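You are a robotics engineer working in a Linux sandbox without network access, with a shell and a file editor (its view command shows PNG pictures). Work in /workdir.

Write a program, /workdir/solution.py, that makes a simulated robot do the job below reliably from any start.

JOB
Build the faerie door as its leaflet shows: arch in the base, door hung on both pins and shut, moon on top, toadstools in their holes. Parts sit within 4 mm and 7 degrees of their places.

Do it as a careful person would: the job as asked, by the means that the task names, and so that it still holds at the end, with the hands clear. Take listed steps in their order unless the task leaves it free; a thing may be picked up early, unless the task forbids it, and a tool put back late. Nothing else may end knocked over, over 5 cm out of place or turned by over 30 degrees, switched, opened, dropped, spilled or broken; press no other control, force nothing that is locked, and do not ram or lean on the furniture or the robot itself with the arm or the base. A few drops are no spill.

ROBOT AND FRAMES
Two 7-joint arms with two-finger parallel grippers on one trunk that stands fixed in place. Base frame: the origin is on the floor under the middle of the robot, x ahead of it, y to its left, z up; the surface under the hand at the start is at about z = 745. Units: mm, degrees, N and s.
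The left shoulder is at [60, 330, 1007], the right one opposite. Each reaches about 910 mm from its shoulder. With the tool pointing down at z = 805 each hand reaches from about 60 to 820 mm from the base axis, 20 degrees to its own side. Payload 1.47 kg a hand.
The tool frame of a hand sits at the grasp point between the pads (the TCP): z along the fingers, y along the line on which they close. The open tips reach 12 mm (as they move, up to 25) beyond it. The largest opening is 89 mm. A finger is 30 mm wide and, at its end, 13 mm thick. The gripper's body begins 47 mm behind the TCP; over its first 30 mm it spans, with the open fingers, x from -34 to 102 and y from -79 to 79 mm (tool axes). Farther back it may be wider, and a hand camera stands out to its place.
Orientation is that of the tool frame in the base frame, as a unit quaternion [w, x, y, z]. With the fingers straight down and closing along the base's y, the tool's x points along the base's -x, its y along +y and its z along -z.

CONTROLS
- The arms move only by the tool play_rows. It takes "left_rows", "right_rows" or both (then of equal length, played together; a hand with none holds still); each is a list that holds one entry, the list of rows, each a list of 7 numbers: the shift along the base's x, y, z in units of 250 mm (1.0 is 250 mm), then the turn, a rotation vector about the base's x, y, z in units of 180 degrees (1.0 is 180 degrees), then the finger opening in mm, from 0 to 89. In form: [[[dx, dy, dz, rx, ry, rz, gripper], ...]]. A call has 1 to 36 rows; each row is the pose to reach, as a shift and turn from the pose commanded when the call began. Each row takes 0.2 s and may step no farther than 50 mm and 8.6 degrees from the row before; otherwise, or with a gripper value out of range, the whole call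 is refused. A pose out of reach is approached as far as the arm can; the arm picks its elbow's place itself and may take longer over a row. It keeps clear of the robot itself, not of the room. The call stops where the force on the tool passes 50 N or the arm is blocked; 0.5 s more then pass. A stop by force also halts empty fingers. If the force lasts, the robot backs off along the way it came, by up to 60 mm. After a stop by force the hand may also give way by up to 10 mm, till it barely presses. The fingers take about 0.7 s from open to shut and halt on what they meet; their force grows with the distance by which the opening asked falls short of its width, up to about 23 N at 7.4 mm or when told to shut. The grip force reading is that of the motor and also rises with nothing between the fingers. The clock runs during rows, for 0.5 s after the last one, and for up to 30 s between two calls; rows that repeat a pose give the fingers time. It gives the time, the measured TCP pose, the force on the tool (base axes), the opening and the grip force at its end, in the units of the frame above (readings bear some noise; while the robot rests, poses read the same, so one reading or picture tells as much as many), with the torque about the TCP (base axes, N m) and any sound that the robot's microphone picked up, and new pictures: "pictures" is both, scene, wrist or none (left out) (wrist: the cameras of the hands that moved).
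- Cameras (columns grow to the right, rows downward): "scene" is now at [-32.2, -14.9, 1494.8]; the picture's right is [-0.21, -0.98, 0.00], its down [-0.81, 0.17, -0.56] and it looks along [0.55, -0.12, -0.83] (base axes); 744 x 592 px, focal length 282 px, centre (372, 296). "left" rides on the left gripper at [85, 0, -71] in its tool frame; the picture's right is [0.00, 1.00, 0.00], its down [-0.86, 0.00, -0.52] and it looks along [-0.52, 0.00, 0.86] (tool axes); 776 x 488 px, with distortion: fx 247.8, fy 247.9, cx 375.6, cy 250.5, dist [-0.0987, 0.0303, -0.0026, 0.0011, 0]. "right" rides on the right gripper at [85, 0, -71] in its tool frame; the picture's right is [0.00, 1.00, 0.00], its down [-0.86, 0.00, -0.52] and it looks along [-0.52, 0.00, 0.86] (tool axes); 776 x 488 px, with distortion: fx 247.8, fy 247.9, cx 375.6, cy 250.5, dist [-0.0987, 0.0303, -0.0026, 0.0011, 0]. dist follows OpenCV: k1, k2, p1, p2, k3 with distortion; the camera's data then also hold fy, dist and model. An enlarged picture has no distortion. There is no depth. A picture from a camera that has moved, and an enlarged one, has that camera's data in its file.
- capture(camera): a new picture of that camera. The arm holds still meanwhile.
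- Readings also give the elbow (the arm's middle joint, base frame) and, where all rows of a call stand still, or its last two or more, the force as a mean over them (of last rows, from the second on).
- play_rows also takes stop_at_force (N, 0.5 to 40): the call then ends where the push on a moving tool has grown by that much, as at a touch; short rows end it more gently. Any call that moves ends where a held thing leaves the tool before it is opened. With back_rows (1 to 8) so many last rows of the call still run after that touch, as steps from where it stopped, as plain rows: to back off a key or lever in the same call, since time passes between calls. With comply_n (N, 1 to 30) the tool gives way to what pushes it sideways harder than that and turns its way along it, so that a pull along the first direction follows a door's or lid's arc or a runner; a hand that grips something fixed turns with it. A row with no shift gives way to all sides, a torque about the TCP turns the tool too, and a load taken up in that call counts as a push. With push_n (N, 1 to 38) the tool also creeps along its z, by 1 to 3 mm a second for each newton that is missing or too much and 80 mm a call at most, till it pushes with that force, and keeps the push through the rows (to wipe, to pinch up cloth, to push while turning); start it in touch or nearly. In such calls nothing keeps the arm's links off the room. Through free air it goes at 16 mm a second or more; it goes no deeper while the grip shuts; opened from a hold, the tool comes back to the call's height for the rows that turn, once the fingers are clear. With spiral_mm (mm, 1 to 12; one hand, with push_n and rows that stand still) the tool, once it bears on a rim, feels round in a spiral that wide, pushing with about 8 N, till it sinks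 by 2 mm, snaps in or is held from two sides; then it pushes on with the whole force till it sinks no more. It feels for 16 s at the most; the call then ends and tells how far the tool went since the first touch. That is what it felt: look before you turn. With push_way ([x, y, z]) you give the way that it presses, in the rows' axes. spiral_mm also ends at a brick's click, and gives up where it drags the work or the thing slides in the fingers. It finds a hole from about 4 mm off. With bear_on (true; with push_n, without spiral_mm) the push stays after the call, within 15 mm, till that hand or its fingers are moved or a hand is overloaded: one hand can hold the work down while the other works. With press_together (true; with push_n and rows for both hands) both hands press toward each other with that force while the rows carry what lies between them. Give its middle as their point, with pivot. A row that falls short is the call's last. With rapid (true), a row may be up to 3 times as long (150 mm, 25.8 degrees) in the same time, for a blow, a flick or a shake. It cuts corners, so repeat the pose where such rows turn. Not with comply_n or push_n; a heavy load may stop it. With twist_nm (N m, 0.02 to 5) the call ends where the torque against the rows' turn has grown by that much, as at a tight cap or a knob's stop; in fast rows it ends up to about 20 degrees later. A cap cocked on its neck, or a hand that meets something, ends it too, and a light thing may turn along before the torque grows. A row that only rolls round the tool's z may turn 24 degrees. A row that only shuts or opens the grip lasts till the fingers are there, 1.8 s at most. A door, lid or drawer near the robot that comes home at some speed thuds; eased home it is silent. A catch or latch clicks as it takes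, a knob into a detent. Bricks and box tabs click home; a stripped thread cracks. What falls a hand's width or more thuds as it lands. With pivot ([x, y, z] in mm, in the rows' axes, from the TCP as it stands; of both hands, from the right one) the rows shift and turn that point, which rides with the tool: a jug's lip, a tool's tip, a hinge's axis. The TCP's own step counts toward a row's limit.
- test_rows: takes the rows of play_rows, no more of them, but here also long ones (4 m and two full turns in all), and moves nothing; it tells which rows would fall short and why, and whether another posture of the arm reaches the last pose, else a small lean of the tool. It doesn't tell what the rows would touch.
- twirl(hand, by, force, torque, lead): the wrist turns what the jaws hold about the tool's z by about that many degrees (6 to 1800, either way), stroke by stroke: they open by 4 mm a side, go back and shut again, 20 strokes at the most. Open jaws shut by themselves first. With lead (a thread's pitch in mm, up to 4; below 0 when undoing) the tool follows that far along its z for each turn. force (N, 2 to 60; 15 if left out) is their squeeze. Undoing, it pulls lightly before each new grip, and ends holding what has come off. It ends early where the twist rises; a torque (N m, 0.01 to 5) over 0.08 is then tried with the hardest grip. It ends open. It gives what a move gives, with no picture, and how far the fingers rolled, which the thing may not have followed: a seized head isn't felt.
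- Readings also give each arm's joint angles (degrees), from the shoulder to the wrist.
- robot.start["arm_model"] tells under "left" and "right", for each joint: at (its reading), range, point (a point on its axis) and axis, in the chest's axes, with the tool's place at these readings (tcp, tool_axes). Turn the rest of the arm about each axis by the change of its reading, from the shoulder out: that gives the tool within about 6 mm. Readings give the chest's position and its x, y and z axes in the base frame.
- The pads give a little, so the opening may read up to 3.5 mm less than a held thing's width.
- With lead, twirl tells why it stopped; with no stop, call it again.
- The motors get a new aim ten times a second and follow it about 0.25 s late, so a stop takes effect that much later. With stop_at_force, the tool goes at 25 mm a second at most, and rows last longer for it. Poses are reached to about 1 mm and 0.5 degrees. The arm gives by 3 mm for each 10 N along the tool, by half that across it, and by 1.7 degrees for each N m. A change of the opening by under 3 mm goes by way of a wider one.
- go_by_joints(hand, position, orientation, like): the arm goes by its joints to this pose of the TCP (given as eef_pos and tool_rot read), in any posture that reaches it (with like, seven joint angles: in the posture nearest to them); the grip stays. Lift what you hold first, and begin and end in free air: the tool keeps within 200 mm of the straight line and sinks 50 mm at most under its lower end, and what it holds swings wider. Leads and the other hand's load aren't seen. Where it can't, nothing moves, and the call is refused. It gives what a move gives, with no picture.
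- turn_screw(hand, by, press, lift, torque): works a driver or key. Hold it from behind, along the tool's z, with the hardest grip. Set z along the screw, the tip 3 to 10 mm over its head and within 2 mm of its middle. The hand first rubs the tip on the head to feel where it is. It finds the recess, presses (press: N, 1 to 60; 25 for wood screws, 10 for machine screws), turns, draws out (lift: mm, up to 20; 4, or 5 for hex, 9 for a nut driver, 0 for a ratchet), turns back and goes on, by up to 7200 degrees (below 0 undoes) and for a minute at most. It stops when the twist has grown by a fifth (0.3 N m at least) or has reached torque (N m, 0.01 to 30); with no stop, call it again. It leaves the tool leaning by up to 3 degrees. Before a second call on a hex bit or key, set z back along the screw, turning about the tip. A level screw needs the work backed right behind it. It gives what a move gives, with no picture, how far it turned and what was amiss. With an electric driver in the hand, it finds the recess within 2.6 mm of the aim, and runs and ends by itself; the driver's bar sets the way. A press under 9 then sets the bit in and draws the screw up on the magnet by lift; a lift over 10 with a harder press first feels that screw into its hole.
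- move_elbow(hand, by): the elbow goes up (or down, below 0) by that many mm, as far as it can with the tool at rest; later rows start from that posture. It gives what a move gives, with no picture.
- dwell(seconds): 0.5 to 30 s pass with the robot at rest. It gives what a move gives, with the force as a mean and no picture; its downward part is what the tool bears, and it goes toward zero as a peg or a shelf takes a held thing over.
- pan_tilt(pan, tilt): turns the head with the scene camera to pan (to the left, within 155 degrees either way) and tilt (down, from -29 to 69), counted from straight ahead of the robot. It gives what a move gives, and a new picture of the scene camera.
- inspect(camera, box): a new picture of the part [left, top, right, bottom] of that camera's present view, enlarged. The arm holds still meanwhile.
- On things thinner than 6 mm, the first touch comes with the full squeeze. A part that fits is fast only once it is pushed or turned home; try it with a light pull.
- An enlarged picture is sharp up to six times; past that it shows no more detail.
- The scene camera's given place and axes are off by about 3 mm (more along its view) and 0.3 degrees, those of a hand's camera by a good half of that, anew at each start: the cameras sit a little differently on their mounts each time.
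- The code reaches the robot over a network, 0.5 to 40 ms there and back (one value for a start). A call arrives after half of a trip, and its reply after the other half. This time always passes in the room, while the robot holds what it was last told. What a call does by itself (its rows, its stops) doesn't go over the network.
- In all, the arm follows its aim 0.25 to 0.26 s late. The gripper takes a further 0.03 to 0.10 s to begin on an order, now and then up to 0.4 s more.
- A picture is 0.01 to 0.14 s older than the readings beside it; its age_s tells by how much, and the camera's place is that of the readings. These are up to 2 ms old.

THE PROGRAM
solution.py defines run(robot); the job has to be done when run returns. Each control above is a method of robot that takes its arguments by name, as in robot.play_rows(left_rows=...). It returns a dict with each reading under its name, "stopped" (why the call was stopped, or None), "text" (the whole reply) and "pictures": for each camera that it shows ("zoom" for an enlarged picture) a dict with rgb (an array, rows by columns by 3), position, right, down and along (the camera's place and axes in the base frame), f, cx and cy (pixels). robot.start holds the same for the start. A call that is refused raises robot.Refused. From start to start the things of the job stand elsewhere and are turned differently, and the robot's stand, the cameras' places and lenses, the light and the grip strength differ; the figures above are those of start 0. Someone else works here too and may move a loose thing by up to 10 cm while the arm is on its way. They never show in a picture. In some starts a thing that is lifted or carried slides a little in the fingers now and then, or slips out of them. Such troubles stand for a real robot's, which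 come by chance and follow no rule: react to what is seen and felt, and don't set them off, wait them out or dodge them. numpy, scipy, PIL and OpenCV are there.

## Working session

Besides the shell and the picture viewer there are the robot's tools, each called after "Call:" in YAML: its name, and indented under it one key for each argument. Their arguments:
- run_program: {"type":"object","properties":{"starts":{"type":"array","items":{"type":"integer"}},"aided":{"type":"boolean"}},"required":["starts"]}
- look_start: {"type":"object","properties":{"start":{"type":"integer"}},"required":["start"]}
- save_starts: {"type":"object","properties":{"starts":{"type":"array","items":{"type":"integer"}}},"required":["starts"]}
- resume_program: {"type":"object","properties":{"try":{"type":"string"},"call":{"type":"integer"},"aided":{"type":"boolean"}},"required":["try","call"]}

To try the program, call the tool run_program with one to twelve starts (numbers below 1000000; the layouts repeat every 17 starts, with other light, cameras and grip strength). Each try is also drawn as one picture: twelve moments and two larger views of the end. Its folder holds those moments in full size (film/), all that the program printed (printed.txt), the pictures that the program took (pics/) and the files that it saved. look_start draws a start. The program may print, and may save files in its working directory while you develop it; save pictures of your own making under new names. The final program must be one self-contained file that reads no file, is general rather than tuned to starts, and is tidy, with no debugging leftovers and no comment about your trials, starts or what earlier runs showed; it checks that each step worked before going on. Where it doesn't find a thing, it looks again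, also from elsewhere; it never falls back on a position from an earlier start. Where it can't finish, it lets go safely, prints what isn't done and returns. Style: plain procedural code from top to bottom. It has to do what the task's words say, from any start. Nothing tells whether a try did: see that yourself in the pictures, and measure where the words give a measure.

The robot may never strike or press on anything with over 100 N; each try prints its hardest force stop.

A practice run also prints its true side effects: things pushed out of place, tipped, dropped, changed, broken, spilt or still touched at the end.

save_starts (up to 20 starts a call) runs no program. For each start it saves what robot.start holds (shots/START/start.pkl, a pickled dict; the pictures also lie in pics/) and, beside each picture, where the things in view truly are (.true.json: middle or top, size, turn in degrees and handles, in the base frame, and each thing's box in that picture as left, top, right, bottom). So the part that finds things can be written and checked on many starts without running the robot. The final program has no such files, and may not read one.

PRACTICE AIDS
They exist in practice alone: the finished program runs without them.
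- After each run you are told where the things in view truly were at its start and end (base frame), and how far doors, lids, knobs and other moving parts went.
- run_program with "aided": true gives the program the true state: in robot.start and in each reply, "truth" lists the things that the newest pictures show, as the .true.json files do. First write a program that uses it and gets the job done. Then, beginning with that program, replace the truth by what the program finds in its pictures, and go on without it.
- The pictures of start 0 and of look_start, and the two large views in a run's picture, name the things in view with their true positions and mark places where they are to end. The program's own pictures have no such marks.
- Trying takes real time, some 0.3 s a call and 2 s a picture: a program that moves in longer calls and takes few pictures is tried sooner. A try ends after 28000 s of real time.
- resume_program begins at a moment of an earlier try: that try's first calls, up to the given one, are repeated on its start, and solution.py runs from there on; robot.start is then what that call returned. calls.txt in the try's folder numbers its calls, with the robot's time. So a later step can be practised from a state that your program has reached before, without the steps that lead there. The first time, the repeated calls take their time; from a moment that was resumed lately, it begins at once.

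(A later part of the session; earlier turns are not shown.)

```bash
cd /workdir && wc runs/009_start3/log.txt && cut -c1-230 runs/009_start3/log.txt | head -150
```

```text
  1625  27675 204250 runs/009_start3/log.txt
  1    1s  play r 3 <484.9,-329.1,1015.0 yaw180.0 z(0.000,0.000,-1.00)> e [-0.3 -0.5  0.4] 0.2 F [-0.6  0.3  0.3] w 88.7 q [  76  -28  -64  119  -26   76 -159]  
  5   11s  search_flat board -> [<425.9,-33.4,745.4 yaw-89.6 z(0.000,0.000,1.00)>,0.47] (0.4s)
  5   12s  search_flat base -> [<503.2,-145.6,754.5 yaw126.4 z(-0.000,0.000,1.00)>,0.75] (0.2s)
  5   12s  search_flat leaflet -> [<695.3,311.0,745.0 yaw-85.6 z(-0.000,0.000,1.00)>,0.05] (0.3s)
  7   17s  search_flat board -> [<426.3,-32.5,745.3 yaw-89.7 z(0.000,0.000,1.00)>,0.51] (0.2s)
  7   17s  search_flat base -> [<503.8,-144.7,754.5 yaw126.4 z(-0.000,0.000,1.00)>,0.73] (0.2s)
  7   18s  search_flat leaflet -> [<718.2,411.2,745.0 yaw-82.8 z(-0.000,-0.000,1.00)>,0.06] (0.3s)
  9   22s  search_flat board -> [<426.1,-34.3,745.3 yaw-89.7 z(0.000,0.000,1.00)>,0.50] (0.3s)
  9   23s  search_flat base -> [<503.2,-146.5,754.5 yaw126.4 z(-0.000,0.000,1.00)>,0.74] (0.3s)
  9   23s  search_flat leaflet -> [<735.5,156.5,745.1 yaw-90.3 z(0.000,0.000,1.00)>,0.40] (0.3s)
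  9   23s  calibrate right [20,20,20,20,20,20] 
 10   30s   play r 23 <480.4,-132.3,1000.5 yaw150.0 z(0.000,0.000,-1.00)> e [-0.5  0.4  0.9] 0.4 F [0.9 0.6 0.1] w 88.7 q [  10   -2   15  113    0   69 -125]  
 11   32s   camera lag [1.  0.1]
 12   40s   play r 34 <578.6,-105.4,985.5 yaw30.0 z(-0.224,-0.129,-0.97)> e [ 0.4 -0.8 -1. ] 0.4 F [-0.2 -0.5 -0.4] w 88.7 q [21 33  4 66 -4 95 -5]  
 13   42s   camera lag [2.7 0.1]
 14   49s   play r 29 <518.8,-172.4,1000.5 yaw-60.0 z(0.000,0.000,-1.00)> e [-0.4 -0.   0.4] 0.3 F [0.5 0.3 0. ] w 88.7 q [ 24   2  -5 109   0  69  79]  
 15   51s   camera lag [2. 0.]
 17   64s   play r 47 <505.6,34.4,994.3 yaw90.0 z(-0.000,-0.500,-0.87)> e [-0.4 -0.1  0.2] 0.3 F [-0.5  0.3 -0.4] w 88.7 q [ 42  46  14  48 -29 111 -40]  
 18   66s   camera lag [2.1 0.1]
 18   66s  calibrate left [0.05,0.05,0.05,0.02,0.02,0.02] 
 19   68s   play r 4 <505.2,44.7,1015.3 yaw89.6 z(-0.001,-0.500,-0.87)> e [ 0.1 -0.   0.2] 0.2 F [-0.1  0.4  0.7] w 88.7 q [ 46  54  12  30 -30 120 -44]  
 22   81s   play l 41 <483.1,-130.7,999.9 yaw150.0 z(0.000,0.000,-1.00)> e [-0.5  0.2 -0.2] 0.3 F [ 0.2 -0.2  0.8] w 88.5 q [  28   34   30   68  -16   81 -154]  
 25   96s   play l 45 <597.8,12.7,994.0 yaw60.0 z(-0.250,-0.433,-0.87)> e [0.1 0.8 0.1] 0.3 F [ 0.  -1.2 -0.1] w 88.5 q [23 35 -6 68 33 85 73]  
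 26   98s   camera lag [1.  0.1]
 27  106s   play l 28 <531.8,-158.1,999.9 yaw-30.0 z(0.000,0.000,-1.00)> e [-0.3 -0.9 -0.7] 0.2 F [ 0.  -0.4 -0.1] w 88.5 q [46 57  1 24 -1 98 16]  
 28  107s   camera lag [0.9 0.1]
 30  121s   play l 51 <326.3,-144.7,994.0 yaw180.0 z(0.500,0.000,-0.87)> e [-0.5 -0.1 -0.5] 0.6 F [ 0.6  0.  -0.5] w 88.5 q [ 53   6  18 111 -37  58 -90]  
 31  122s  survey 
 32  124s   play l 4 <315.2,-144.8,1014.4 yaw179.5 z(0.506,-0.000,-0.86)> e [ 1.  -0.2 -0.5] 0.2 F [1.3 0.4 0.8] w 88.5 q [ 54   5  19 110 -35  61 -92]  
 33  129s   play l 19 <393.0,66.6,1010.2 yaw-150.0 z(0.000,0.000,-1.00)> e [-0.2 -0.1  0.5] 0.4 F [ 0.4 -0.3 -0.2] w 88.5 q [  37  -10    1  120    0   70 -112]  
 36  142s   play l 44 <459.2,-135.2,1010.2 yaw30.0 z(0.000,0.000,-1.00)> e [-0.5 -0.5  0.5] 0.2 F [0.  0.3 1. ] w 88.5 q [52 29 -4 71  2 80 78]  
 37  143s   camera lag [1.5 0.1]
 38  152s   play l 36 <375.8,52.2,992.0 yaw120.0 z(0.129,-0.224,-0.97)> e [-0.5 -0.3 -0.5] 0.5 F [ 0.3 -0.8  0. ] w 88.5 q [ 49 -21  -9 138   2  48 159]  
 39  154s   camera lag [0.7 0.1]
 39  154s   measure board [#12,#13,#14] <424.1,-32.3,742.6 yaw-89.6 z(-0.010,-0.002,1.00)> sure 0.41 moved [3.3 0.6] ERR[ 0.  -0.4 -1.9] tilt0.6/0 yaw0.4
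 40  155s   play l 4 <367.6,60.7,1012.6 yaw119.9 z(0.137,-0.219,-0.97)> e [-0.4  0.4  0.6] 0.0 F [0.5 0.  0.5] w 88.5 q [ 48 -24  -8 137   1  53 160]  
 43  165s   measure leaflet [#15] <738.3,157.7,745.2 yaw-90.5 z(-0.000,0.000,1.00)> sure 0.40 moved [3.  0.2] 
 43  166s   measure base [#12,#13,#14,#15] <505.0,-143.6,753.0 yaw126.5 z(-0.004,0.001,1.00)> sure 0.49 moved [0.8 0.1] ERR[ 0.9  0.4 -1. ] tilt0.2/0 yaw-0.5
 43  166s   measure door [#12,#13,#14,#15] <383.7,97.5,747.5 yaw-89.5 z(0.002,0.001,1.00)> sure 0.38 moved [6.4 0.2] ERR[ 0.8  0.5 -6. ] tilt0.1/0 yaw0.5
 43  171s   search door -> [<383.2,97.3,744.8 yaw-90.1 z(0.013,0.004,1.00)>,0.35] (5.1s)
 43  174s   search red -> [<326.7,-48.0,749.3 yaw-166.5 z(-0.017,0.013,1.00)>,0.44] (3.4s)
 43  178s   search purple -> [<314.9,34.8,748.7 yaw164.6 z(-0.078,0.048,1.00)>,0.45] (3.3s)
 43  181s   search moon -> [<235.3,-70.2,743.1 yaw50.7 z(-0.021,0.001,1.00)>,0.33] (3.3s)
 43  181s   measure arch [#12,#13,#14,#15] <493.2,98.4,751.8 yaw-89.2 z(0.005,-0.002,1.00)> sure 0.65 moved [3.6 0.6] ERR[ 1.2  0.2 -2.1] tilt0.3/0 yaw0.8
 43  181s  fit_part arch 
 43  181s   locate arch 
 44  199s    play l 27 <444.5,98.0,989.8 yaw180.0 z(0.259,0.000,-0.97)> e [-1.  -0.  -0.7] 0.4 F [ 0.6 -0.5 -0.1] w 88.5 q [  15  -14   18  132   -5   50 -144]  
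 46  207s    play l 29 <493.8,49.3,989.8 yaw-90.0 z(0.000,0.259,-0.97)> e [ 0.5 -0.3 -0.1] 0.4 F [-0.2  0.   0.3] w 88.5 q [ 19  17  22  92 -18  83 -45]  
 47  209s    camera lag [0.6 0.1]
 47  209s    measure arch [#16,#17] <492.7,99.5,752.2 yaw-89.7 z(0.007,-0.011,1.00)> sure 0.78 moved [1.3 0.8] ERR[ 1.   0.6 -1.8] tilt0.8/0 yaw0.3
 47  210s   plan_move arch -> [right,grasp(0, 0, 0)c5<0.0,0.0,139.7 yaw180.0 z(0.000,0.000,-1.00)>,goal(base<0.0,32.0,12.0 yaw0.0 z(0.000,0.000,1.00)>)] (1.6s)
 47  210s   take right arch grasp(0, 0, 0)c5<0.0,0.0,139.7 yaw180.0 z(0.000,0.000,-1.00)> 
 48  213s    play l 4 <494.4,43.0,1012.6 yaw-89.9 z(-0.005,0.262,-0.97)> e [ 0.1 -0.1  0.7] 0.1 F [0.2 0.  0. ] w 88.5 q [ 20  18  23  87 -18  87 -45]  
 51  225s    play r 39 <494.2,97.3,958.7 yaw90.3 z(-0.007,0.011,-1.00)> e [-0.8  0.4  0. ] 0.3 F [0.  0.4 0.1] w 30.7 q [ 15  34  41  80 -21  74 -33]  
 52  226s    camera lag [2.1 0.1]
 52  226s    measure arch [#18] <493.1,98.8,752.2 yaw-89.9 z(0.005,-0.011,1.00)> sure 0.73 moved [0.8 0.2] ERR[ 1.2 -0.  -1.8] tilt0.7/0 yaw0.1
 53  227s    play r 2 <494.1,96.7,948.7 yaw90.1 z(-0.005,0.011,-1.00)> e [ 0.  -0.9  0.4] 0.1 F [0.5 0.2 0.3] w 30.7 q [ 15  34  41  82 -22  72 -33]  
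 54  228s    play r 2 <494.1,96.7,948.7 yaw90.1 z(-0.005,0.011,-1.00)> e [ 0.   0.4 -0.3] 0.1 F [-0.1  0.5  0.3] w 30.7 q [ 15  34  40  82 -22  72 -33]  
 55  229s    play r 2 <494.1,96.7,948.7 yaw90.1 z(-0.005,0.011,-1.00)> e [-0.1  0.4 -0.2] 0.1 F [ 0.5  0.5 -0.1] w 30.7 q [ 15  34  40  82 -22  72 -33]  
 56  230s    play r 2 <494.1,96.7,948.7 yaw90.1 z(-0.005,0.011,-1.00)> e [-0.1 -0.1  0.5] 0.4 F [-0.5 -0.6  0.5] w 30.7 q [ 15  34  40  81 -21  73 -33]  
 57  234s    play r 20 <493.8,97.3,891.9 yaw90.1 z(-0.005,0.011,-1.00)> e [ 1.   0.3 -0.3] 0.1 F [-0.5 -0.2  0.5] w 30.7 q [ 15  37  39  87 -24  65 -32] 4 
 58  236s    play r 2 <493.8,97.3,891.9 yaw90.1 z(-0.005,0.011,-1.00)> e [-0.3 -0.   0.8] 0.1 F [-0.3  0.1 -0.7] w 30.7 q [ 15  36  39  87 -24  65 -32] 4 
 59  237s    play r 2 <493.8,97.3,891.9 yaw90.1 z(-0.005,0.011,-1.00)> e [-0.2  0.3 -0.7] 0.4 F [-0.6  0.6 -0.5] w 30.7 q [ 15  36  39  87 -24  64 -31] 4 
 60  237s    play r 2 <493.8,97.3,891.9 yaw90.1 z(-0.005,0.011,-1.00)> e [-0.2  0.3 -0.6] 0.1 F [-0.1  0.3  0. ] w 30.7 q [ 15  36  39  87 -24  64 -32] 4 
 61  238s    play r 2 <493.8,97.3,891.9 yaw90.1 z(-0.005,0.011,-1.00)> e [-0.2 -0.6  0.3] 0.1 F [-0.3  0.  -0.9] w 30.7 q [ 15  36  39  87 -24  64 -32] 4 
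 62  243s    play r 6 <493.6,96.7,892.2 yaw90.2 z(-0.004,0.010,-1.00)> e [0.  0.  0.1] 0.2 F [0.2 0.2 0.5] w 15.8 q [ 15  36  39  87 -24  64 -32]  
 63  248s    play r 8 <493.6,96.7,917.3 yaw90.2 z(-0.004,0.013,-1.00)> e [1.2 0.  0.5] 0.0 F [-0.5 -1.  -1.1] w 15.8 q [ 15  35  39  85 -22  68 -33]  
 63  248s   put right goal(base<0.0,32.0,12.0 yaw0.0 z(0.000,0.000,1.00)>) 
 64  265s    play r 35 <478.1,-161.9,943.0 yaw-53.5 z(0.004,-0.001,-1.00)> e [-0.8  0.3 -0.4] 0.2 F [-0.5  0.2 -2. ] w 15.8 q [  1  -3  21 124   1  58  75]  
 65  267s    camera lag [2. 0.]
 65  267s    measure base [#19] <505.7,-143.8,753.0 yaw126.4 z(-0.004,0.001,1.00)> sure 0.91 moved [0.7 0.1] ERR[ 1.6  0.2 -1. ] tilt0.2/0 yaw-0.6
 65  267s    line_up right goal(base<0.0,32.0,12.0 yaw0.0 z(0.000,0.000,1.00)>) 10 
 66  268s     camera lag [2. 0.]
 66  269s     hold arch #20 shift [ 0.1 -0.1 -0.7] turn [-0.2 -0.8 -0.3] [0.71, 0.6, 0.71, 0.71, 0.6, 0.71, 0.72, 0.55, 0.72] ERR[ 0.1 -1.  -0.8] tilt0.6/1 yaw-0.2
 67  272s     play r 5 <477.3,-160.7,930.3 yaw-53.9 z(0.014,-0.010,-1.00)> e [-0.  -0.5  0.5] 0.4 F [-0.1  0.4 -1. ] w 15.8 q [  1  -2  21 125   0  56  76] 5 
 68  274s     play r 2 <477.3,-160.7,930.3 yaw-53.9 z(0.014,-0.010,-1.00)> e [-0.1  0.3 -0.8] 0.3 F [ 0.6 -0.3 -1.7] w 15.8 q [  1  -2  21 126  -1  56  77] 5 
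 69  275s     play r 2 <477.3,-160.7,930.3 yaw-53.9 z(0.014,-0.010,-1.00)> e [0.1 0.3 0.3] 0.3 F [-0.7  0.6 -1.7] w 15.8 q [  1  -2  21 125  -1  56  77] 5 
 70  277s     play r 2 <477.3,-160.7,930.3 yaw-53.9 z(0.014,-0.010,-1.00)> e [ 0.1  0.1 -0.1] 0.5 F [-0.1  0.7 -0.7] w 15.8 q [  1  -2  21 126   0  55  76] 5 
 71  278s     camera lag [2.1 0.1]
 71  279s     hold arch #21 shift [ 0.3 -0.2 -0. ] turn [ 0.   0.1 -0. ] [0.66, 0.57, 0.66, 0.66, 0.57, 0.66, 0.66, 0.49, 0.46] ERR[ 1.  -0.5 -1.1] tilt0.5/1 yaw-0.2
 72  282s     play r 2 <477.1,-160.7,930.2 yaw-53.9 z(0.013,-0.010,-1.00)> e [ 0.6 -1.1  0.4] 0.3 F [ 0.8  0.9 -1.7] w 15.8 q [  1  -2  21 125   0  56  76] 5 
 73  283s     play r 2 <477.1,-160.7,930.2 yaw-53.9 z(0.013,-0.010,-1.00)> e [-0.9  0.5 -0.5] 0.4 F [ 0.5  0.  -0.9] w 15.8 q [  1  -2  21 125   0  56  77] 5 
 74  285s     play r 2 <477.1,-160.7,930.2 yaw-53.9 z(0.013,-0.010,-1.00)> e [ 0.1  0.2 -0. ] 0.3 F [-0.1  0.1 -1. ] w 15.8 q [  1  -2  21 126   0  56  76] 5 
 75  287s     play r 2 <477.1,-160.7,930.2 yaw-53.9 z(0.013,-0.010,-1.00)> e [ 0.1  0.4 -0. ] 0.4 F [ 0.3  0.5 -0.8] w 15.8 q [  1  -2  21 126   0  56  76] 5 
 75  287s    lower right goal(base<0.0,32.0,12.0 yaw0.0 z(0.000,0.000,1.00)>) 
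 75  287s     line_up right goal(base<0.0,32.0,12.0 yaw0.0 z(0.000,0.000,1.00)>) 4 
 76  289s      camera lag [2.3 0.1]
 76  289s      hold arch #22 shift [ 0.1 -0.  -0.3] turn [ 0.1 -0.   0.2] [0.68, 0.55, 0.68, 0.68, 0.55, 0.68, 0.68, 0.49, 0.68] ERR[ 0.9 -0.3 -0.8] tilt0.6/1 yaw0.1
 77  292s      play r 3 <477.1,-160.5,923.9 yaw-53.8 z(0.012,-0.011,-1.00)> e [-0.  -0.2  0.2] 0.4 F [-0.3  0.1 -1.1] w 15.8 q [  1  -1  21 126   0  55  76] 5 
 78  294s      play r 2 <477.1,-160.5,923.9 yaw-53.8 z(0.012,-0.011,-1.00)> e [-0.  -0.3 -0.2] 0.3 F [-0.2 -0.8 -0.4] w 15.8 q [  1  -1  21 126   0  55  77] 5 
 79  296s      play r 2 <477.1,-160.5,923.9 yaw-53.8 z(0.012,-0.011,-1.00)> e [-0.2 -0.3  0.3] 0.4 F [-0.1 -0.2 -0.5] w 15.8 q [  1  -2  21 126   0  55  76] 5 
 80  298s      play r 2 <477.1,-160.5,923.9 yaw-53.8 z(0.012,-0.011,-1.00)> e [-0.2  0.5 -0.4] 0.3 F [-1.   0.1 -1.5] w 15.8 q [  1  -1  21 126   0  55  77] 5 
 81  299s      camera lag [2.  0.1]
 81  299s      hold arch #23 shift [-0.  -0.3 -0.6] turn [ 0.1 -0.  -0. ] [0.64, 0.53, 0.65, 0.64, 0.54, 0.64, 0.64, 0.51, 0.64] ERR[ 1.2 -0.3 -0.9] tilt0.1/0 yaw0.1
 82  301s      play r 2 <477.0,-160.6,923.3 yaw-53.8 z(0.012,-0.011,-1.00)> e [-0.1  0.1  0.5] 0.4 F [ 0.2  0.2 -1. ] w 15.8 q [  1  -2  21 126   0  55  77] 5 
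 83  303s      play r 2 <477.0,-160.6,923.3 yaw-53.8 z(0.012,-0.011,-1.00)> e [-0.   0.2  0.1] 0.4 F [-0.8  0.3 -2. ] w 15.8 q [  1  -1  21 126   0  55  76] 5 
 84  305s      play r 2 <477.0,-160.6,923.3 yaw-53.8 z(0.012,-0.011,-1.00)> e [-0.3 -0.9  0.3] 0.1 F [ 0.8 -0.4 -1.3] w 15.8 q [  1  -1  21 126   0  55  76] 5 
 85  306s      play r 2 <477.0,-160.6,923.3 yaw-53.8 z(0.012,-0.011,-1.00)> e [ 0.8  0.3 -0.2] 0.1 F [ 0.2  0.9 -0.4] w 15.8 q [  1  -1  21 126  -1  55  76] 5 
 86  309s     play r 18 <477.1,-160.6,900.8 yaw-53.8 z(0.012,-0.011,-1.00)> e [ 0.8  0.2 18.6] 0.1 F [-0.9 -0.1 -0.8] w 15.8 q [  1  -1  21 126  -1  54  77] 3 stopped in row 5 (right hand): the force on the tool changed by as much
 87  311s     play r 2 <477.9,-160.4,923.3 yaw-53.7 z(0.012,-0.011,-1.00)> e [ 0.5 -0.1 -0.1] 0.0 F [ 0.6  1.  -2. ] w 15.8 q [  1  -1  21 126  -1  55  76]  
 87  311s     line_up right goal(base<0.0,32.0,12.0 yaw0.0 z(0.000,0.000,1.00)>) 4 
 88  313s      camera lag [2.3 0.1]
 88  313s      hold arch #24 shift [-0.1 -0.   0.2] turn [-0.  -0.2  0.2] [0.65, 0.56, 0.65, 0.64, 0.56, 0.64, 0.64, 0.55, 0.65] ERR[ 1.1 -0.8 -0.3] tilt0.2/0 yaw0.2
 89  315s      play r 2 <476.8,-160.4,923.5 yaw-53.6 z(0.014,-0.013,-1.00)> e [-0.2 -0.3 -0.1] 0.2 F [-0.8  0.2 -1.1] w 15.8 q [  1  -1  21 126   0  55  76] 5 
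 90  318s      play r 2 <476.8,-160.4,923.5 yaw-53.6 z(0.014,-0.013,-1.00)> e [-0.4  0.8  0.5] 0.4 F [ 0.1 -0.1 -0.6] w 15.8 q [  2  -1  21 126  -1  55  77] 5 
 91  319s      play r 2 <476.8,-160.4,923.5 yaw-53.6 z(0.014,-0.013,-1.00)> e [-0.5 -0.5  0.1] 0.3 F [-0.5  0.5 -1.4] w 15.8 q [  1  -1  21 126   0  55  76] 5 
 92  321s      play r 2 <476.8,-160.4,923.5 yaw-53.6 z(0.014,-0.013,-1.00)> e [ 0.6 -0.2 -0.5] 0.5 F [ 0.4 -0.1 -0.8] w 15.8 q [  1  -2  21 126  -1  54  76] 5 
 93  324s     play r 17 <476.9,-160.4,901.0 yaw-53.6 z(0.014,-0.013,-1.00)> e [ 1.2 -0.2 19.6] 0.4 F [ 0.4 -0.5 -0.2] w 15.8 q [  1  -1  21 126  -1  54  76] 3 stopped in row 5 (right hand): the force on the tool changed by as much
 94  326s     play r 1 <478.1,-160.6,923.5 yaw-53.8 z(0.020,-0.010,-1.00)> e [-1.1  0.6  0.1] 0.5 F [-0.5  0.4 -1.2] w 15.8 q [  2  -1  21 126  -1  55  77]  
 94  326s     line_up right goal(base<0.0,32.0,12.0 yaw0.0 z(0.000,0.000,1.00)>) 4 
 95  327s      camera lag [2.3 0.1]
 95  327s      hold arch #25 shift [-0.4 -0.3  0.7] turn [ 0.1 -0.   0. ] [0.67, 0.57, 0.66, 0.67, 0.57, 0.67, 0.67, 0.52, 0.66] ERR[ 1.1 -0.4 -0.6] tilt0.7/1 yaw0.2
 96  330s      play r 2 <476.9,-160.7,924.2 yaw-53.6 z(0.013,-0.015,-1.00)> e [ 0.5  0.5 -0.1] 0.3 F [-0.2  0.3 -1.8] w 15.8 q [  1  -1  21 126   0  55  76] 5 
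 97  332s      play r 2 <476.9,-160.7,924.2 yaw-53.6 z(0.013,-0.015,-1.00)> e [-0.4 -0.7 -0.1] 0.3 F [-0.8  0.7 -1.6] w 15.8 q [  1  -1  21 126  -1  55  76] 5 
 98  333s      play r 2 <476.9,-160.7,924.2 yaw-53.6 z(0.013,-0.015,-1.00)> e [0.5 0.1 0.2] 0.2 F [ 0.   1.3 -1.8] w 15.8 q [  1  -1  21 126  -1  55  77] 5 
 99  335s      play r 2 <476.9,-160.7,924.2 yaw-53.6 z(0.013,-0.015,-1.00)> e [-0.3 -0.3 -0.1] 0.4 F [-0.3 -0.4 -0.9] w 15.8 q [  1  -1  21 126   0  55  76] 5 
100  337s     play r 2 <476.1,-159.6,924.2 yaw-53.6 z(0.013,-0.015,-1.00)> e [ 0.2  0.4 -0.3] 0.2 F [-0.1 -0.2 -0.4] w 15.8 q [  2  -1  21 126  -1  55  77] 5 
101  339s     play r 2 <476.1,-159.6,924.2 yaw-53.6 z(0.013,-0.015,-1.00)> e [0.1 0.2 0.1] 0.2 F [ 0.1  0.8 -2. ] w 15.8 q [  2  -1  21 126  -1  55  77] 5 
102  342s     play r 18 <476.2,-159.7,901.7 yaw-53.6 z(0.013,-0.015,-1.00)> e [-0.7 -0.  17.2] 0.4 F [-0.1 -0.6 -1.3] w 15.8 q [  2  -1  21 127  -1  54  77] 3 stopped in row 6 (right hand): the force on the tool changed by as much
103  344s     play r 2 <475.5,-159.7,924.2 yaw-53.7 z(0.019,-0.016,-1.00)> e [ 0.2 -0.   0.1] 0.0 F [-0.9  0.  -1.2] w 15.8 q [  2  -2  21 126  -1  55  77]  
103  344s     line_up right goal(base<0.0,32.0,12.0 yaw0.0 z(0.000,0.000,1.00)>) 4 
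104  346s      camera lag [1.9 0.1]
104  346s      hold arch #26 shift [-0.   0.  -0.3] turn [0.1 0.1 0.3] [0.65, 0.56, 0.65, 0.65, 0.55, 0.65, 0.65, 0.48, 0.62] ERR[ 0.5  0.1 -0.6] tilt0.8/1 yaw-0.1
105  349s      play r 2 <477.3,-160.9,923.9 yaw-53.3 z(0.010,-0.013,-1.00)> e [ 0.8 -0.2  0. ] 0.3 F [ 0.7  0.6 -2.2] w 15.8 q [  1  -1  21 126   0  55  76] 5 
106  351s      play r 2 <477.3,-160.9,923.9 yaw-53.3 z(0.010,-0.013,-1.00)> e [-0.5  0.4  0.1] 0.3 F [ 0.1 -0.2 -1.2] w 15.8 q [  2  -1  21 126  -1  55  76] 5 
107  352s      play r 2 <477.3,-160.9,923.9 yaw-53.3 z(0.010,-0.013,-1.00)> e [ 0.4 -0.8 -0.3] 0.3 F [ 0.3 -1.  -2. ] w 15.8 q [  1  -1  21 126   0  55  76] 5 
108  354s      play r 2 <477.3,-160.9,923.9 yaw-53.3 z(0.010,-0.013,-1.00)> e [0.1 0.9 0.6] 0.5 F [ 0.1  0.6 -1.9] w 15.8 q [  2  -1  21 125  -1  56  76] 5 
109  355s      camera lag [2.2 0.1]
109  356s      hold arch #27 shift [ 0.1 -0.2  0.5] turn [ 0.1 -0.  -0. ] [0.66, 0.56, 0.66, 0.66, 0.55, 0.66, 0.66, 0.53, 0.66] ERR[ 0.7 -0.3 -1. ] tilt0.3/0 yaw-0.1
110  358s      play r 2 <477.2,-160.7,924.4 yaw-53.3 z(0.009,-0.015,-1.00)> e [ 0.4  0.1 -0.3] 0.3 F [-0.1  0.1 -1.6] w 15.8 q [  1  -1  21 126   0  55  76] 5 
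111  360s      play r 2 <477.2,-160.7,924.4 yaw-53.3 z(0.009,-0.015,-1.00)> e [-1.  -0.7 -0.1] 0.4 F [ 0.2 -0.4 -1.1] w 15.8 q [  2  -2  21 126  -1  55  76] 5 
112  362s      play r 2 <477.2,-160.7,924.4 yaw-53.3 z(0.009,-0.015,-1.00)> e [0.3 0.7 0.3] 0.2 F [ 0.1  0.4 -1.1] w 15.8 q [  2  -1  21 125  -1  56  76] 5 
113  363s      play r 2 <477.2,-160.7,924.4 yaw-53.3 z(0.009,-0.015,-1.00)> e [ 0.2 -0.9 -0.1] 0.3 F [ 0.6  0.4 -1.6] w 15.8 q [  1  -1  21 126   0  55  76] 5 
114  365s     play r 2 <477.9,-161.8,924.4 yaw-53.3 z(0.009,-0.015,-1.00)> e [-0.6  0.5  0.5] 0.2 F [-0.6 -0.1 -1.6] w 15.8 q [  2  -1  21 125  -1  56  76] 5 
115  367s     play r 2 <477.9,-161.8,924.4 yaw-53.3 z(0.009,-0.015,-1.00)> e [ 0.8 -0.5 -0.8] 0.2 F [-0.2  1.  -1.6] w 15.8 q [  1  -1  21 125  -1  55  76] 5 
116  369s     play r 2 <477.9,-161.8,924.4 yaw-53.3 z(0.009,-0.015,-1.00)> e [-0.3  0.4 -0. ] 0.2 F [ 0.2  0.4 -1.2] w 15.8 q [  1  -1  21 126   0  55  76] 5 
117  371s     play r 2 <477.9,-161.8,924.4 yaw-53.3 z(0.009,-0.015,-1.00)> e [-0.3  0.6 -0.1] 0.4 F [-0.5  0.  -2.2] w 15.8 q [  1  -1  21 126   0  55  76] 5 
118  377s     play r 18 <478.0,-161.8,901.9 yaw-53.3 z(0.009,-0.015,-1.00)> e [-1.3  0.  10.5] 0.2 F [-0.8  1.2 -1.3] w 15.8 q [  2   0  21 127  -1  53  76] 3 stopped in row 11 (right hand): the force on the tool changed by as muc
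119  383s     play r 10 <476.7,-161.8,902.4 yaw-53.3 z(0.012,-0.015,-1.00)> e [1.4 0.2 2.8] 0.0 F [-2.4  1.8  3.1] w 15.8 q [  2   1  21 127  -2  52  77] 7 
120  384s     play r 2 <478.1,-161.6,905.7 yaw-53.3 z(0.012,-0.015,-1.00)> e [-0.1 -0.1 -0.5] 0.0 F [-0.6  1.9  2.3] w 15.8 q [  2   0  21 127  -2  52  77]  
121  386s     play r 2 <478.1,-161.6,905.7 yaw-53.3 z(0.012,-0.015,-1.00)> e [-0.1 -0.1 -0.4] 0.0 F [-1.7  2.5  1.8] w 15.8 q [  2   0  21 127  -2  52  77]  
122  388s     play r 2 <478.1,-161.6,905.7 yaw-53.3 z(0.012,-0.015,-1.00)> e [-0.1 -0.1 -0.4] 0.0 F [-0.3  0.6  0.2] w 15.8 q [  2   0  21 127  -2  52  77]  
123  390s     play r 2 <478.1,-161.6,905.7 yaw-53.3 z(0.012,-0.015,-1.00)> e [-0.1 -0.  -0.4] 0.1 F [0.  0.6 0.3] w 15.8 q [  2   0  21 127  -2  52  77]  
123  390s    lower -> True
123  390s    let_go right 
124  393s     play r 6 <478.0,-161.6,905.3 yaw-53.3 z(0.012,-0.017,-1.00)> e [ 0.1 -0.3 -0.1] 0.0 F [-0.6  0.1  0.3] w 29.7 q [  2   0  21 127  -2  52  77]  
125  396s     play r 10 <477.2,-160.5,972.3 yaw-53.3 z(0.012,-0.017,-1.00)> e [-0.2 -0.1 -0.5] 0.0 F [-0.2  0.5  0.7] w 29.7 q [  2  -4  20 121   0  63  75]  
125  396s   locate arch 
126  400s    play r 10 <479.9,-213.3,1003.1 yaw-90.0 z(0.000,0.259,-0.97)> e [-0.6  0.7 -0.5] 0.2 F [-0.2 -0.3 -0.4] w 88.7 q [ -5 -10  12 123  19  66  90]  
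127  401s    camera lag [1.6 0. ]
```

View /workdir/runs/009_start3/film.png

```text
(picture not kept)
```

```bash
cd /workdir && cat > dev/lg.sh <<'E'
#!/bin/bash
# condensed log: dev/lg.sh run [from to]
d=$(ls -d /workdir/runs/$1* | head -1)
grep -v ' play \|camera lag\|line_up\|door_angle' $d/log.txt | sed -e 's/ z(0.000,0.000,1.00)//g; s/-0\.000/0/g; s/0\.000/0/g; s/\[[0-9., ]*\] ERR/ERR/' | awk -v a=${2:-0} -v b=${3:-99999} '$1>=a && $1<=b' | cut -c1-${W:-190}
E
chmod +x dev/lg.sh; dev/lg.sh 009 125 420 | grep -v ' hold ' | head -120
```

```text
125  396s   locate arch 
129  409s    measure arch [#28,#29] <480.7,-163.1,766.9 yaw126.3 z(0.003,0.001,1.00)> sure 0.77 moved ERR[ 0.9 -0.2 -0.2] tilt0.2/0 yaw-0.7
129  409s  fit_part -> True
129  409s  fit_part door 
129  409s   locate door 
133  423s    measure door [#30,#31] <383.3,97.2,752.7 yaw-89.3 z(0.005,-0.002,1.00)> sure 0.73 moved ERR[ 0.5  0.  -0.8] tilt0.3/0 yaw0.7
133  424s   plan_move door -> [right,grasp(0, 0, 0)c3<0.0,0.0,104.4 yaw180.0 z(0,0,-1.00)>,goal(arch<-27.0,-59.3,18.0 yaw-70.0>)] (1.0s)
133  424s   take right door grasp(0, 0, 0)c3<0.0,0.0,104.4 yaw180.0 z(0,0,-1.00)> 
135  434s    measure door [#32] <383.6,97.1,752.7 yaw-89.8 z(0.003,-0.001,1.00)> sure 0.80 moved ERR[ 0.7 -0.  -0.8] tilt0.2/0 yaw0.2
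146  454s   put right goal(arch<-27.0,-59.3,18.0 yaw-70.0>) 
148  471s    measure arch [#33] <480.3,-162.7,766.9 yaw126.5 z(0.002,0.001,1.00)> sure 0.75 moved ERR[ 0.6  0.2 -0.2] tilt0.2/0 yaw-0.5
158  491s    lower right goal(arch<-27.0,-59.3,18.0 yaw-70.0>) 
183  548s    lower -> True
183  548s    let_go right 
185  553s   locate door 
189  568s    measure door [#39,#40] <550.9,-139.0,788.3 yaw57.7 z(-0.019,-0.070,1.00)> sure 0.68 moved ERR[ 0.8 -0.4 -1. ] tilt4.1/4 yaw-0.3
189  568s    route <549.0,-146.3,917.4 yaw-122.3 z(0.019,0.070,-1.00)> <560.6,-137.0,926.5 yaw-123.5 z(-0.002,-0.001,-1.00)> None 0.0s
189  568s    route <549.0,-146.3,917.4 yaw-122.3 z(0.019,0.070,-1.00)> <553.0,-133.7,926.5 yaw-113.5 z(-0.002,-0.001,-1.00)> None 0.0s
189  568s    route <549.0,-146.3,917.4 yaw-122.3 z(0.019,0.070,-1.00)> <567.4,-141.6,926.5 yaw-133.5 z(-0.002,-0.001,-1.00)> None 0.0s
189  568s    route <549.0,-146.3,917.4 yaw-122.3 z(0.019,0.070,-1.00)> <545.0,-131.8,926.5 yaw-103.5 z(-0.002,-0.001,-1.00)> None 0.0s
189  568s    route <551.7,-142.1,917.7 yaw-122.3 z(0.019,0.070,-1.00)> <563.3,-132.8,926.5 yaw-123.5 z(-0.002,-0.001,-1.00)> None 0.0s
189  568s    route <549.0,-146.3,917.4 yaw-122.3 z(0.019,0.070,-1.00)> <573.4,-147.2,926.5 yaw-143.5 z(-0.002,-0.001,-1.00)> None 0.0s
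189  569s    route <551.7,-142.1,917.7 yaw-122.3 z(0.019,0.070,-1.00)> <555.0,-129.1,926.5 yaw-113.5 z(-0.002,-0.001,-1.00)> None 0.0s
189  569s    route <551.7,-142.1,917.7 yaw-122.3 z(0.019,0.070,-1.00)> <570.9,-137.9,926.5 yaw-133.5 z(-0.002,-0.001,-1.00)> None 0.0s
189  569s    route <549.6,-145.4,917.3 yaw-122.1 z(-0.074,-0.078,-0.99)> <561.2,-136.1,926.4 yaw-123.5 z(-0.098,-0.146,-0.98)> None 0.0s
189  569s   plan_move door -> None (1.2s)
189  569s    route <549.0,-146.3,917.4 yaw-122.3 z(0.019,0.070,-1.00)> <381.8,97.1,889.9 yaw-89.6 z(0.010,0.002,-1.00)> None 0.4s
189  570s    route <549.0,-146.3,917.4 yaw-122.3 z(0.019,0.070,-1.00)> <381.8,97.1,889.9 yaw90.4 z(0.010,0.002,-1.00)> None 0.5s
189  570s    route <551.7,-142.1,917.7 yaw-122.3 z(0.019,0.070,-1.00)> <381.8,102.1,889.9 yaw-89.6 z(0.010,0.002,-1.00)> None 0.3s
189  571s    route <549.6,-145.4,917.3 yaw-122.1 z(-0.074,-0.078,-0.99)> <381.8,98.2,889.8 yaw-89.7 z(0.011,-0.172,-0.99)> None 0.3s
189  571s    route <551.7,-142.1,917.7 yaw-122.3 z(0.019,0.070,-1.00)> <381.9,92.1,889.9 yaw90.4 z(0.010,0.002,-1.00)> None 0.5s
189  572s    route <552.2,-141.1,916.8 yaw-122.1 z(-0.074,-0.078,-0.99)> <381.8,103.1,888.9 yaw-89.7 z(0.011,-0.172,-0.99)> None 0.4s
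189  572s    route <549.0,-146.3,917.4 yaw-122.3 z(0.019,0.070,-1.00)> <381.8,97.1,889.9 yaw-89.6 z(0.010,0.002,-1.00)> None 0.5s
189  573s    route <549.6,-145.4,917.3 yaw-122.1 z(-0.074,-0.078,-0.99)> <381.8,96.0,889.8 yaw90.5 z(0.008,0.176,-0.98)> None 0.6s
189  574s    route <552.2,-141.1,916.8 yaw-122.1 z(-0.074,-0.078,-0.99)> <381.9,91.1,888.9 yaw90.5 z(0.008,0.176,-0.98)> None 0.6s
189  574s   plan_move door -> None (4.8s)
189  574s    route <549.0,-146.3,917.4 yaw-122.3 z(0.019,0.070,-1.00)> <560.6,-137.0,926.5 yaw-123.5 z(-0.002,-0.001,-1.00)> None 0.0s
189  574s    route <549.0,-146.3,917.4 yaw-122.3 z(0.019,0.070,-1.00)> <553.0,-133.7,926.5 yaw-113.5 z(-0.002,-0.001,-1.00)> None 0.1s
189  574s    route <549.0,-146.3,917.4 yaw-122.3 z(0.019,0.070,-1.00)> <567.4,-141.6,926.5 yaw-133.5 z(-0.002,-0.001,-1.00)> None 0.1s
189  574s    route <549.0,-146.3,917.4 yaw-122.3 z(0.019,0.070,-1.00)> <545.0,-131.8,926.5 yaw-103.5 z(-0.002,-0.001,-1.00)> None 0.1s
189  575s    route <551.7,-142.1,917.7 yaw-122.3 z(0.019,0.070,-1.00)> <563.3,-132.8,926.5 yaw-123.5 z(-0.002,-0.001,-1.00)> None 0.1s
189  575s    route <549.0,-146.3,917.4 yaw-122.3 z(0.019,0.070,-1.00)> <573.4,-147.2,926.5 yaw-143.5 z(-0.002,-0.001,-1.00)> None 0.0s
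189  575s    route <551.7,-142.1,917.7 yaw-122.3 z(0.019,0.070,-1.00)> <555.0,-129.1,926.5 yaw-113.5 z(-0.002,-0.001,-1.00)> None 0.0s
189  575s    route <551.7,-142.1,917.7 yaw-122.3 z(0.019,0.070,-1.00)> <570.9,-137.9,926.5 yaw-133.5 z(-0.002,-0.001,-1.00)> None 0.0s
189  575s    route <549.6,-145.4,917.3 yaw-122.1 z(-0.074,-0.078,-0.99)> <561.2,-136.1,926.4 yaw-123.5 z(-0.098,-0.146,-0.98)> None 0.0s
189  575s   plan_move door -> None (1.5s)
189  576s    route <549.0,-146.3,917.4 yaw-122.3 z(0.019,0.070,-1.00)> <381.8,97.1,889.9 yaw-89.6 z(0.010,0.002,-1.00)> None 0.5s
189  577s    route <549.0,-146.3,917.4 yaw-122.3 z(0.019,0.070,-1.00)> <381.8,97.1,889.9 yaw90.4 z(0.010,0.002,-1.00)> None 0.6s
189  577s    route <551.7,-142.1,917.7 yaw-122.3 z(0.019,0.070,-1.00)> <381.8,102.1,889.9 yaw-89.6 z(0.010,0.002,-1.00)> None 0.5s
189  578s    route <549.6,-145.4,917.3 yaw-122.1 z(-0.074,-0.078,-0.99)> <381.8,98.2,889.8 yaw-89.7 z(0.011,-0.172,-0.99)> None 0.5s
189  579s    route <551.7,-142.1,917.7 yaw-122.3 z(0.019,0.070,-1.00)> <381.9,92.1,889.9 yaw90.4 z(0.010,0.002,-1.00)> None 0.7s
189  579s    route <552.2,-141.1,916.8 yaw-122.1 z(-0.074,-0.078,-0.99)> <381.8,103.1,888.9 yaw-89.7 z(0.011,-0.172,-0.99)> None 0.5s
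189  580s    route <549.0,-146.3,917.4 yaw-122.3 z(0.019,0.070,-1.00)> <381.8,97.1,889.9 yaw-89.6 z(0.010,0.002,-1.00)> None 0.4s
189  580s    route <549.6,-145.4,917.3 yaw-122.1 z(-0.074,-0.078,-0.99)> <381.8,96.0,889.8 yaw90.5 z(0.008,0.176,-0.98)> None 0.5s
189  581s    route <552.2,-141.1,916.8 yaw-122.1 z(-0.074,-0.078,-0.99)> <381.9,91.1,888.9 yaw90.5 z(0.008,0.176,-0.98)> None 0.5s
189  581s   plan_move door -> None (5.9s)
189  581s    route <549.0,-146.3,917.4 yaw-122.3 z(0.019,0.070,-1.00)> <560.6,-137.0,926.5 yaw-123.5 z(-0.002,-0.001,-1.00)> None 0.0s
189  581s    route <549.0,-146.3,917.4 yaw-122.3 z(0.019,0.070,-1.00)> <553.0,-133.7,926.5 yaw-113.5 z(-0.002,-0.001,-1.00)> None 0.0s
189  582s    route <549.0,-146.3,917.4 yaw-122.3 z(0.019,0.070,-1.00)> <567.4,-141.6,926.5 yaw-133.5 z(-0.002,-0.001,-1.00)> None 0.0s
189  582s    route <549.0,-146.3,917.4 yaw-122.3 z(0.019,0.070,-1.00)> <545.0,-131.8,926.5 yaw-103.5 z(-0.002,-0.001,-1.00)> None 0.0s
189  582s    route <551.7,-142.1,917.7 yaw-122.3 z(0.019,0.070,-1.00)> <563.3,-132.8,926.5 yaw-123.5 z(-0.002,-0.001,-1.00)> None 0.0s
189  582s    route <549.0,-146.3,917.4 yaw-122.3 z(0.019,0.070,-1.00)> <573.4,-147.2,926.5 yaw-143.5 z(-0.002,-0.001,-1.00)> None 0.0s
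189  582s    route <551.7,-142.1,917.7 yaw-122.3 z(0.019,0.070,-1.00)> <555.0,-129.1,926.5 yaw-113.5 z(-0.002,-0.001,-1.00)> None 0.1s
189  582s    route <551.7,-142.1,917.7 yaw-122.3 z(0.019,0.070,-1.00)> <570.9,-137.9,926.5 yaw-133.5 z(-0.002,-0.001,-1.00)> None 0.0s
189  582s    route <549.6,-145.4,917.3 yaw-122.1 z(-0.074,-0.078,-0.99)> <561.2,-136.1,926.4 yaw-123.5 z(-0.098,-0.146,-0.98)> None 0.0s
189  582s   plan_move door -> None (1.2s)
189  583s    route <549.0,-146.3,917.4 yaw-122.3 z(0.019,0.070,-1.00)> <381.8,97.1,889.9 yaw-89.6 z(0.010,0.002,-1.00)> None 0.4s
189  584s    route <549.0,-146.3,917.4 yaw-122.3 z(0.019,0.070,-1.00)> <381.8,97.1,889.9 yaw90.4 z(0.010,0.002,-1.00)> None 0.6s
189  584s    route <551.7,-142.1,917.7 yaw-122.3 z(0.019,0.070,-1.00)> <381.8,102.1,889.9 yaw-89.6 z(0.010,0.002,-1.00)> None 0.4s
189  584s    route <549.6,-145.4,917.3 yaw-122.1 z(-0.074,-0.078,-0.99)> <381.8,98.2,889.8 yaw-89.7 z(0.011,-0.172,-0.99)> None 0.4s
189  585s    route <551.7,-142.1,917.7 yaw-122.3 z(0.019,0.070,-1.00)> <381.9,92.1,889.9 yaw90.4 z(0.010,0.002,-1.00)> None 0.4s
189  585s    route <552.2,-141.1,916.8 yaw-122.1 z(-0.074,-0.078,-0.99)> <381.8,103.1,888.9 yaw-89.7 z(0.011,-0.172,-0.99)> None 0.3s
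189  586s    route <549.0,-146.3,917.4 yaw-122.3 z(0.019,0.070,-1.00)> <381.8,97.1,889.9 yaw-89.6 z(0.010,0.002,-1.00)> None 0.4s
189  586s    route <549.6,-145.4,917.3 yaw-122.1 z(-0.074,-0.078,-0.99)> <381.8,96.0,889.8 yaw90.5 z(0.008,0.176,-0.98)> None 0.5s
189  587s    route <552.2,-141.1,916.8 yaw-122.1 z(-0.074,-0.078,-0.99)> <381.9,91.1,888.9 yaw90.5 z(0.008,0.176,-0.98)> None 0.6s
189  587s   plan_move door -> None (4.7s)
189  587s   clear_around door 
189  587s    locate red 
193  624s     measure red [#41,#42] <326.9,-48.4,752.1 yaw-166.5 z(0,0.002,1.00)> sure 0.70 moved ERR[ 1.  -0.4 -1.9] tilt0.1/0 yaw175.5
193  628s    plan_move red -> [left,grasp(0, 0, 0)c0<0.0,0.0,69.3 yaw90.0 z(0,0,-1.00)>,goal(board<100.0,-95.2,9.0 yaw-60.0>)] (3.3s)
193  628s    take left red grasp(0, 0, 0)c0<0.0,0.0,69.3 yaw90.0 z(0,0,-1.00)> 
198  655s     measure red [#43] <327.9,-48.5,752.0 yaw-151.5 z(0,0.002,1.00)> sure 0.64 moved ERR[ 1.9 -0.4 -2. ] tilt0.1/0 yaw-169.5
209  676s    put left goal(board<100.0,-95.2,9.0 yaw-60.0>) 
211  684s     measure board [#44] <424.5,-32.1,742.6 yaw-89.6 z(-0.010,-0.002,1.00)> sure 0.27 moved ERR[ 0.4 -0.1 -1.9] tilt0.6/0 yaw0.4
221  702s     lower left goal(board<100.0,-95.2,9.0 yaw-60.0>) 
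317  870s     lower -> True
317  870s     let_go left 
319  874s   locate door 
325  895s    measure door [#58,#59] <552.8,-141.0,787.4 yaw56.9 z(-0.044,-0.045,1.00)> sure 0.75 moved ERR[ 1.2 -1.  -0.6] tilt3.6/4 yaw-0.1
325  895s    route <548.2,-145.7,916.6 yaw-123.1 z(0.044,0.045,-1.00)> <560.6,-137.0,926.5 yaw-123.5 z(-0.002,-0.001,-1.00)> None 0.0s
325  895s    route <548.2,-145.7,916.6 yaw-123.1 z(0.044,0.045,-1.00)> <553.0,-133.7,926.5 yaw-113.5 z(-0.002,-0.001,-1.00)> None 0.0s
325  896s    route <548.2,-145.7,916.6 yaw-123.1 z(0.044,0.045,-1.00)> <567.4,-141.6,926.5 yaw-133.5 z(-0.002,-0.001,-1.00)> None 0.0s
325  896s    route <551.0,-141.5,916.9 yaw-123.1 z(0.044,0.045,-1.00)> <563.3,-132.8,926.5 yaw-123.5 z(-0.002,-0.001,-1.00)> None 0.0s
325  896s    route <548.2,-145.7,916.6 yaw-123.1 z(0.044,0.045,-1.00)> <545.0,-131.8,926.5 yaw-103.5 z(-0.002,-0.001,-1.00)> None 0.0s
325  896s    route <548.2,-145.7,916.6 yaw-123.1 z(0.044,0.045,-1.00)> <573.4,-147.2,926.5 yaw-143.5 z(-0.002,-0.001,-1.00)> None 0.0s
325  896s    route <551.0,-141.5,916.9 yaw-123.1 z(0.044,0.045,-1.00)> <555.0,-129.1,926.5 yaw-113.5 z(-0.002,-0.001,-1.00)> None 0.0s
325  896s    route <551.0,-141.5,916.9 yaw-123.1 z(0.044,0.045,-1.00)> <570.9,-137.9,926.5 yaw-133.5 z(-0.002,-0.001,-1.00)> None 0.0s
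325  896s    route <551.0,-141.5,916.9 yaw-123.1 z(0.044,0.045,-1.00)> <546.2,-126.9,926.5 yaw-103.5 z(-0.002,-0.001,-1.00)> None 0.0s
325  896s   plan_move door -> None (1.1s)
325  897s    route <548.2,-145.7,916.6 yaw-123.1 z(0.044,0.045,-1.00)> <382.2,97.4,889.8 yaw-89.6 z(0.010,0.002,-1.00)> None 0.4s
325  897s    route <548.2,-145.7,916.6 yaw-123.1 z(0.044,0.045,-1.00)> <382.2,97.4,889.8 yaw90.4 z(0.010,0.002,-1.00)> None 0.4s
325  898s    route <551.0,-141.5,916.9 yaw-123.1 z(0.044,0.045,-1.00)> <382.2,102.4,889.8 yaw-89.6 z(0.010,0.002,-1.00)> None 0.3s
325  898s    route <551.0,-141.5,916.9 yaw-123.1 z(0.044,0.045,-1.00)> <382.3,92.4,889.8 yaw90.4 z(0.010,0.002,-1.00)> None 0.5s
325  899s    route <548.8,-144.8,916.5 yaw-123.3 z(-0.051,-0.101,-0.99)> <382.2,98.5,889.7 yaw-89.7 z(0.011,-0.172,-0.99)> None 0.5s
325  899s    route <551.6,-140.6,916.0 yaw-123.3 z(-0.051,-0.101,-0.99)> <382.2,103.4,888.9 yaw-89.7 z(0.011,-0.172,-0.99)> None 0.3s
325  900s    route <548.2,-145.7,916.6 yaw-123.1 z(0.044,0.045,-1.00)> <382.2,97.4,889.8 yaw-89.6 z(0.010,0.002,-1.00)> None 0.5s
325  900s    route <548.8,-144.8,916.5 yaw-123.3 z(-0.051,-0.101,-0.99)> <382.2,96.3,889.7 yaw90.5 z(0.008,0.175,-0.98)> None 0.5s
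325  901s   plan_move door -> [right,grasp(0, 10, 0)c4<6.0,0.0,103.4 yaw180.0 z(-0.174,0,-0.98)>,goal(board<-130.0,-40.0,9.0 yaw0.0>)] (4.6s)
325  901s   take right door grasp(0, 10, 0)c4<6.0,0.0,103.4 yaw180.0 z(-0.174,0,-0.98)> 
327  913s    measure door [#60] <553.1,-141.0,787.4 yaw57.1 z(-0.045,-0.044,1.00)> sure 0.74 moved ERR[ 1.4 -0.9 -0.6] tilt3.6/4 yaw0.1
338  931s   put right goal(board<-130.0,-40.0,9.0 yaw0.0>) 
338  931s    route <552.0,-140.4,915.9 yaw-123.1 z(-0.052,-0.092,-0.99)> <382.3,91.3,888.2 yaw90.5 z(0.008,0.175,-0.98)> None 0.6s
338  931s    !! put there is no clear path for the door
338  931s   recover 
338  931s    put_down right 
338  932s     put right goal(board<-130.0,-40.0,9.0 yaw180.0>) 
338  932s      route <552.0,-140.4,915.9 yaw-123.1 z(-0.052,-0.092,-0.99)> <382.2,103.5,888.2 yaw-89.7 z(0.011,-0.172,-0.99)> None 0.4s
338  932s      !! put there is no clear path for the door
339  938s     let_go right 
341  943s     !! put_down there is no clear path for the door
```

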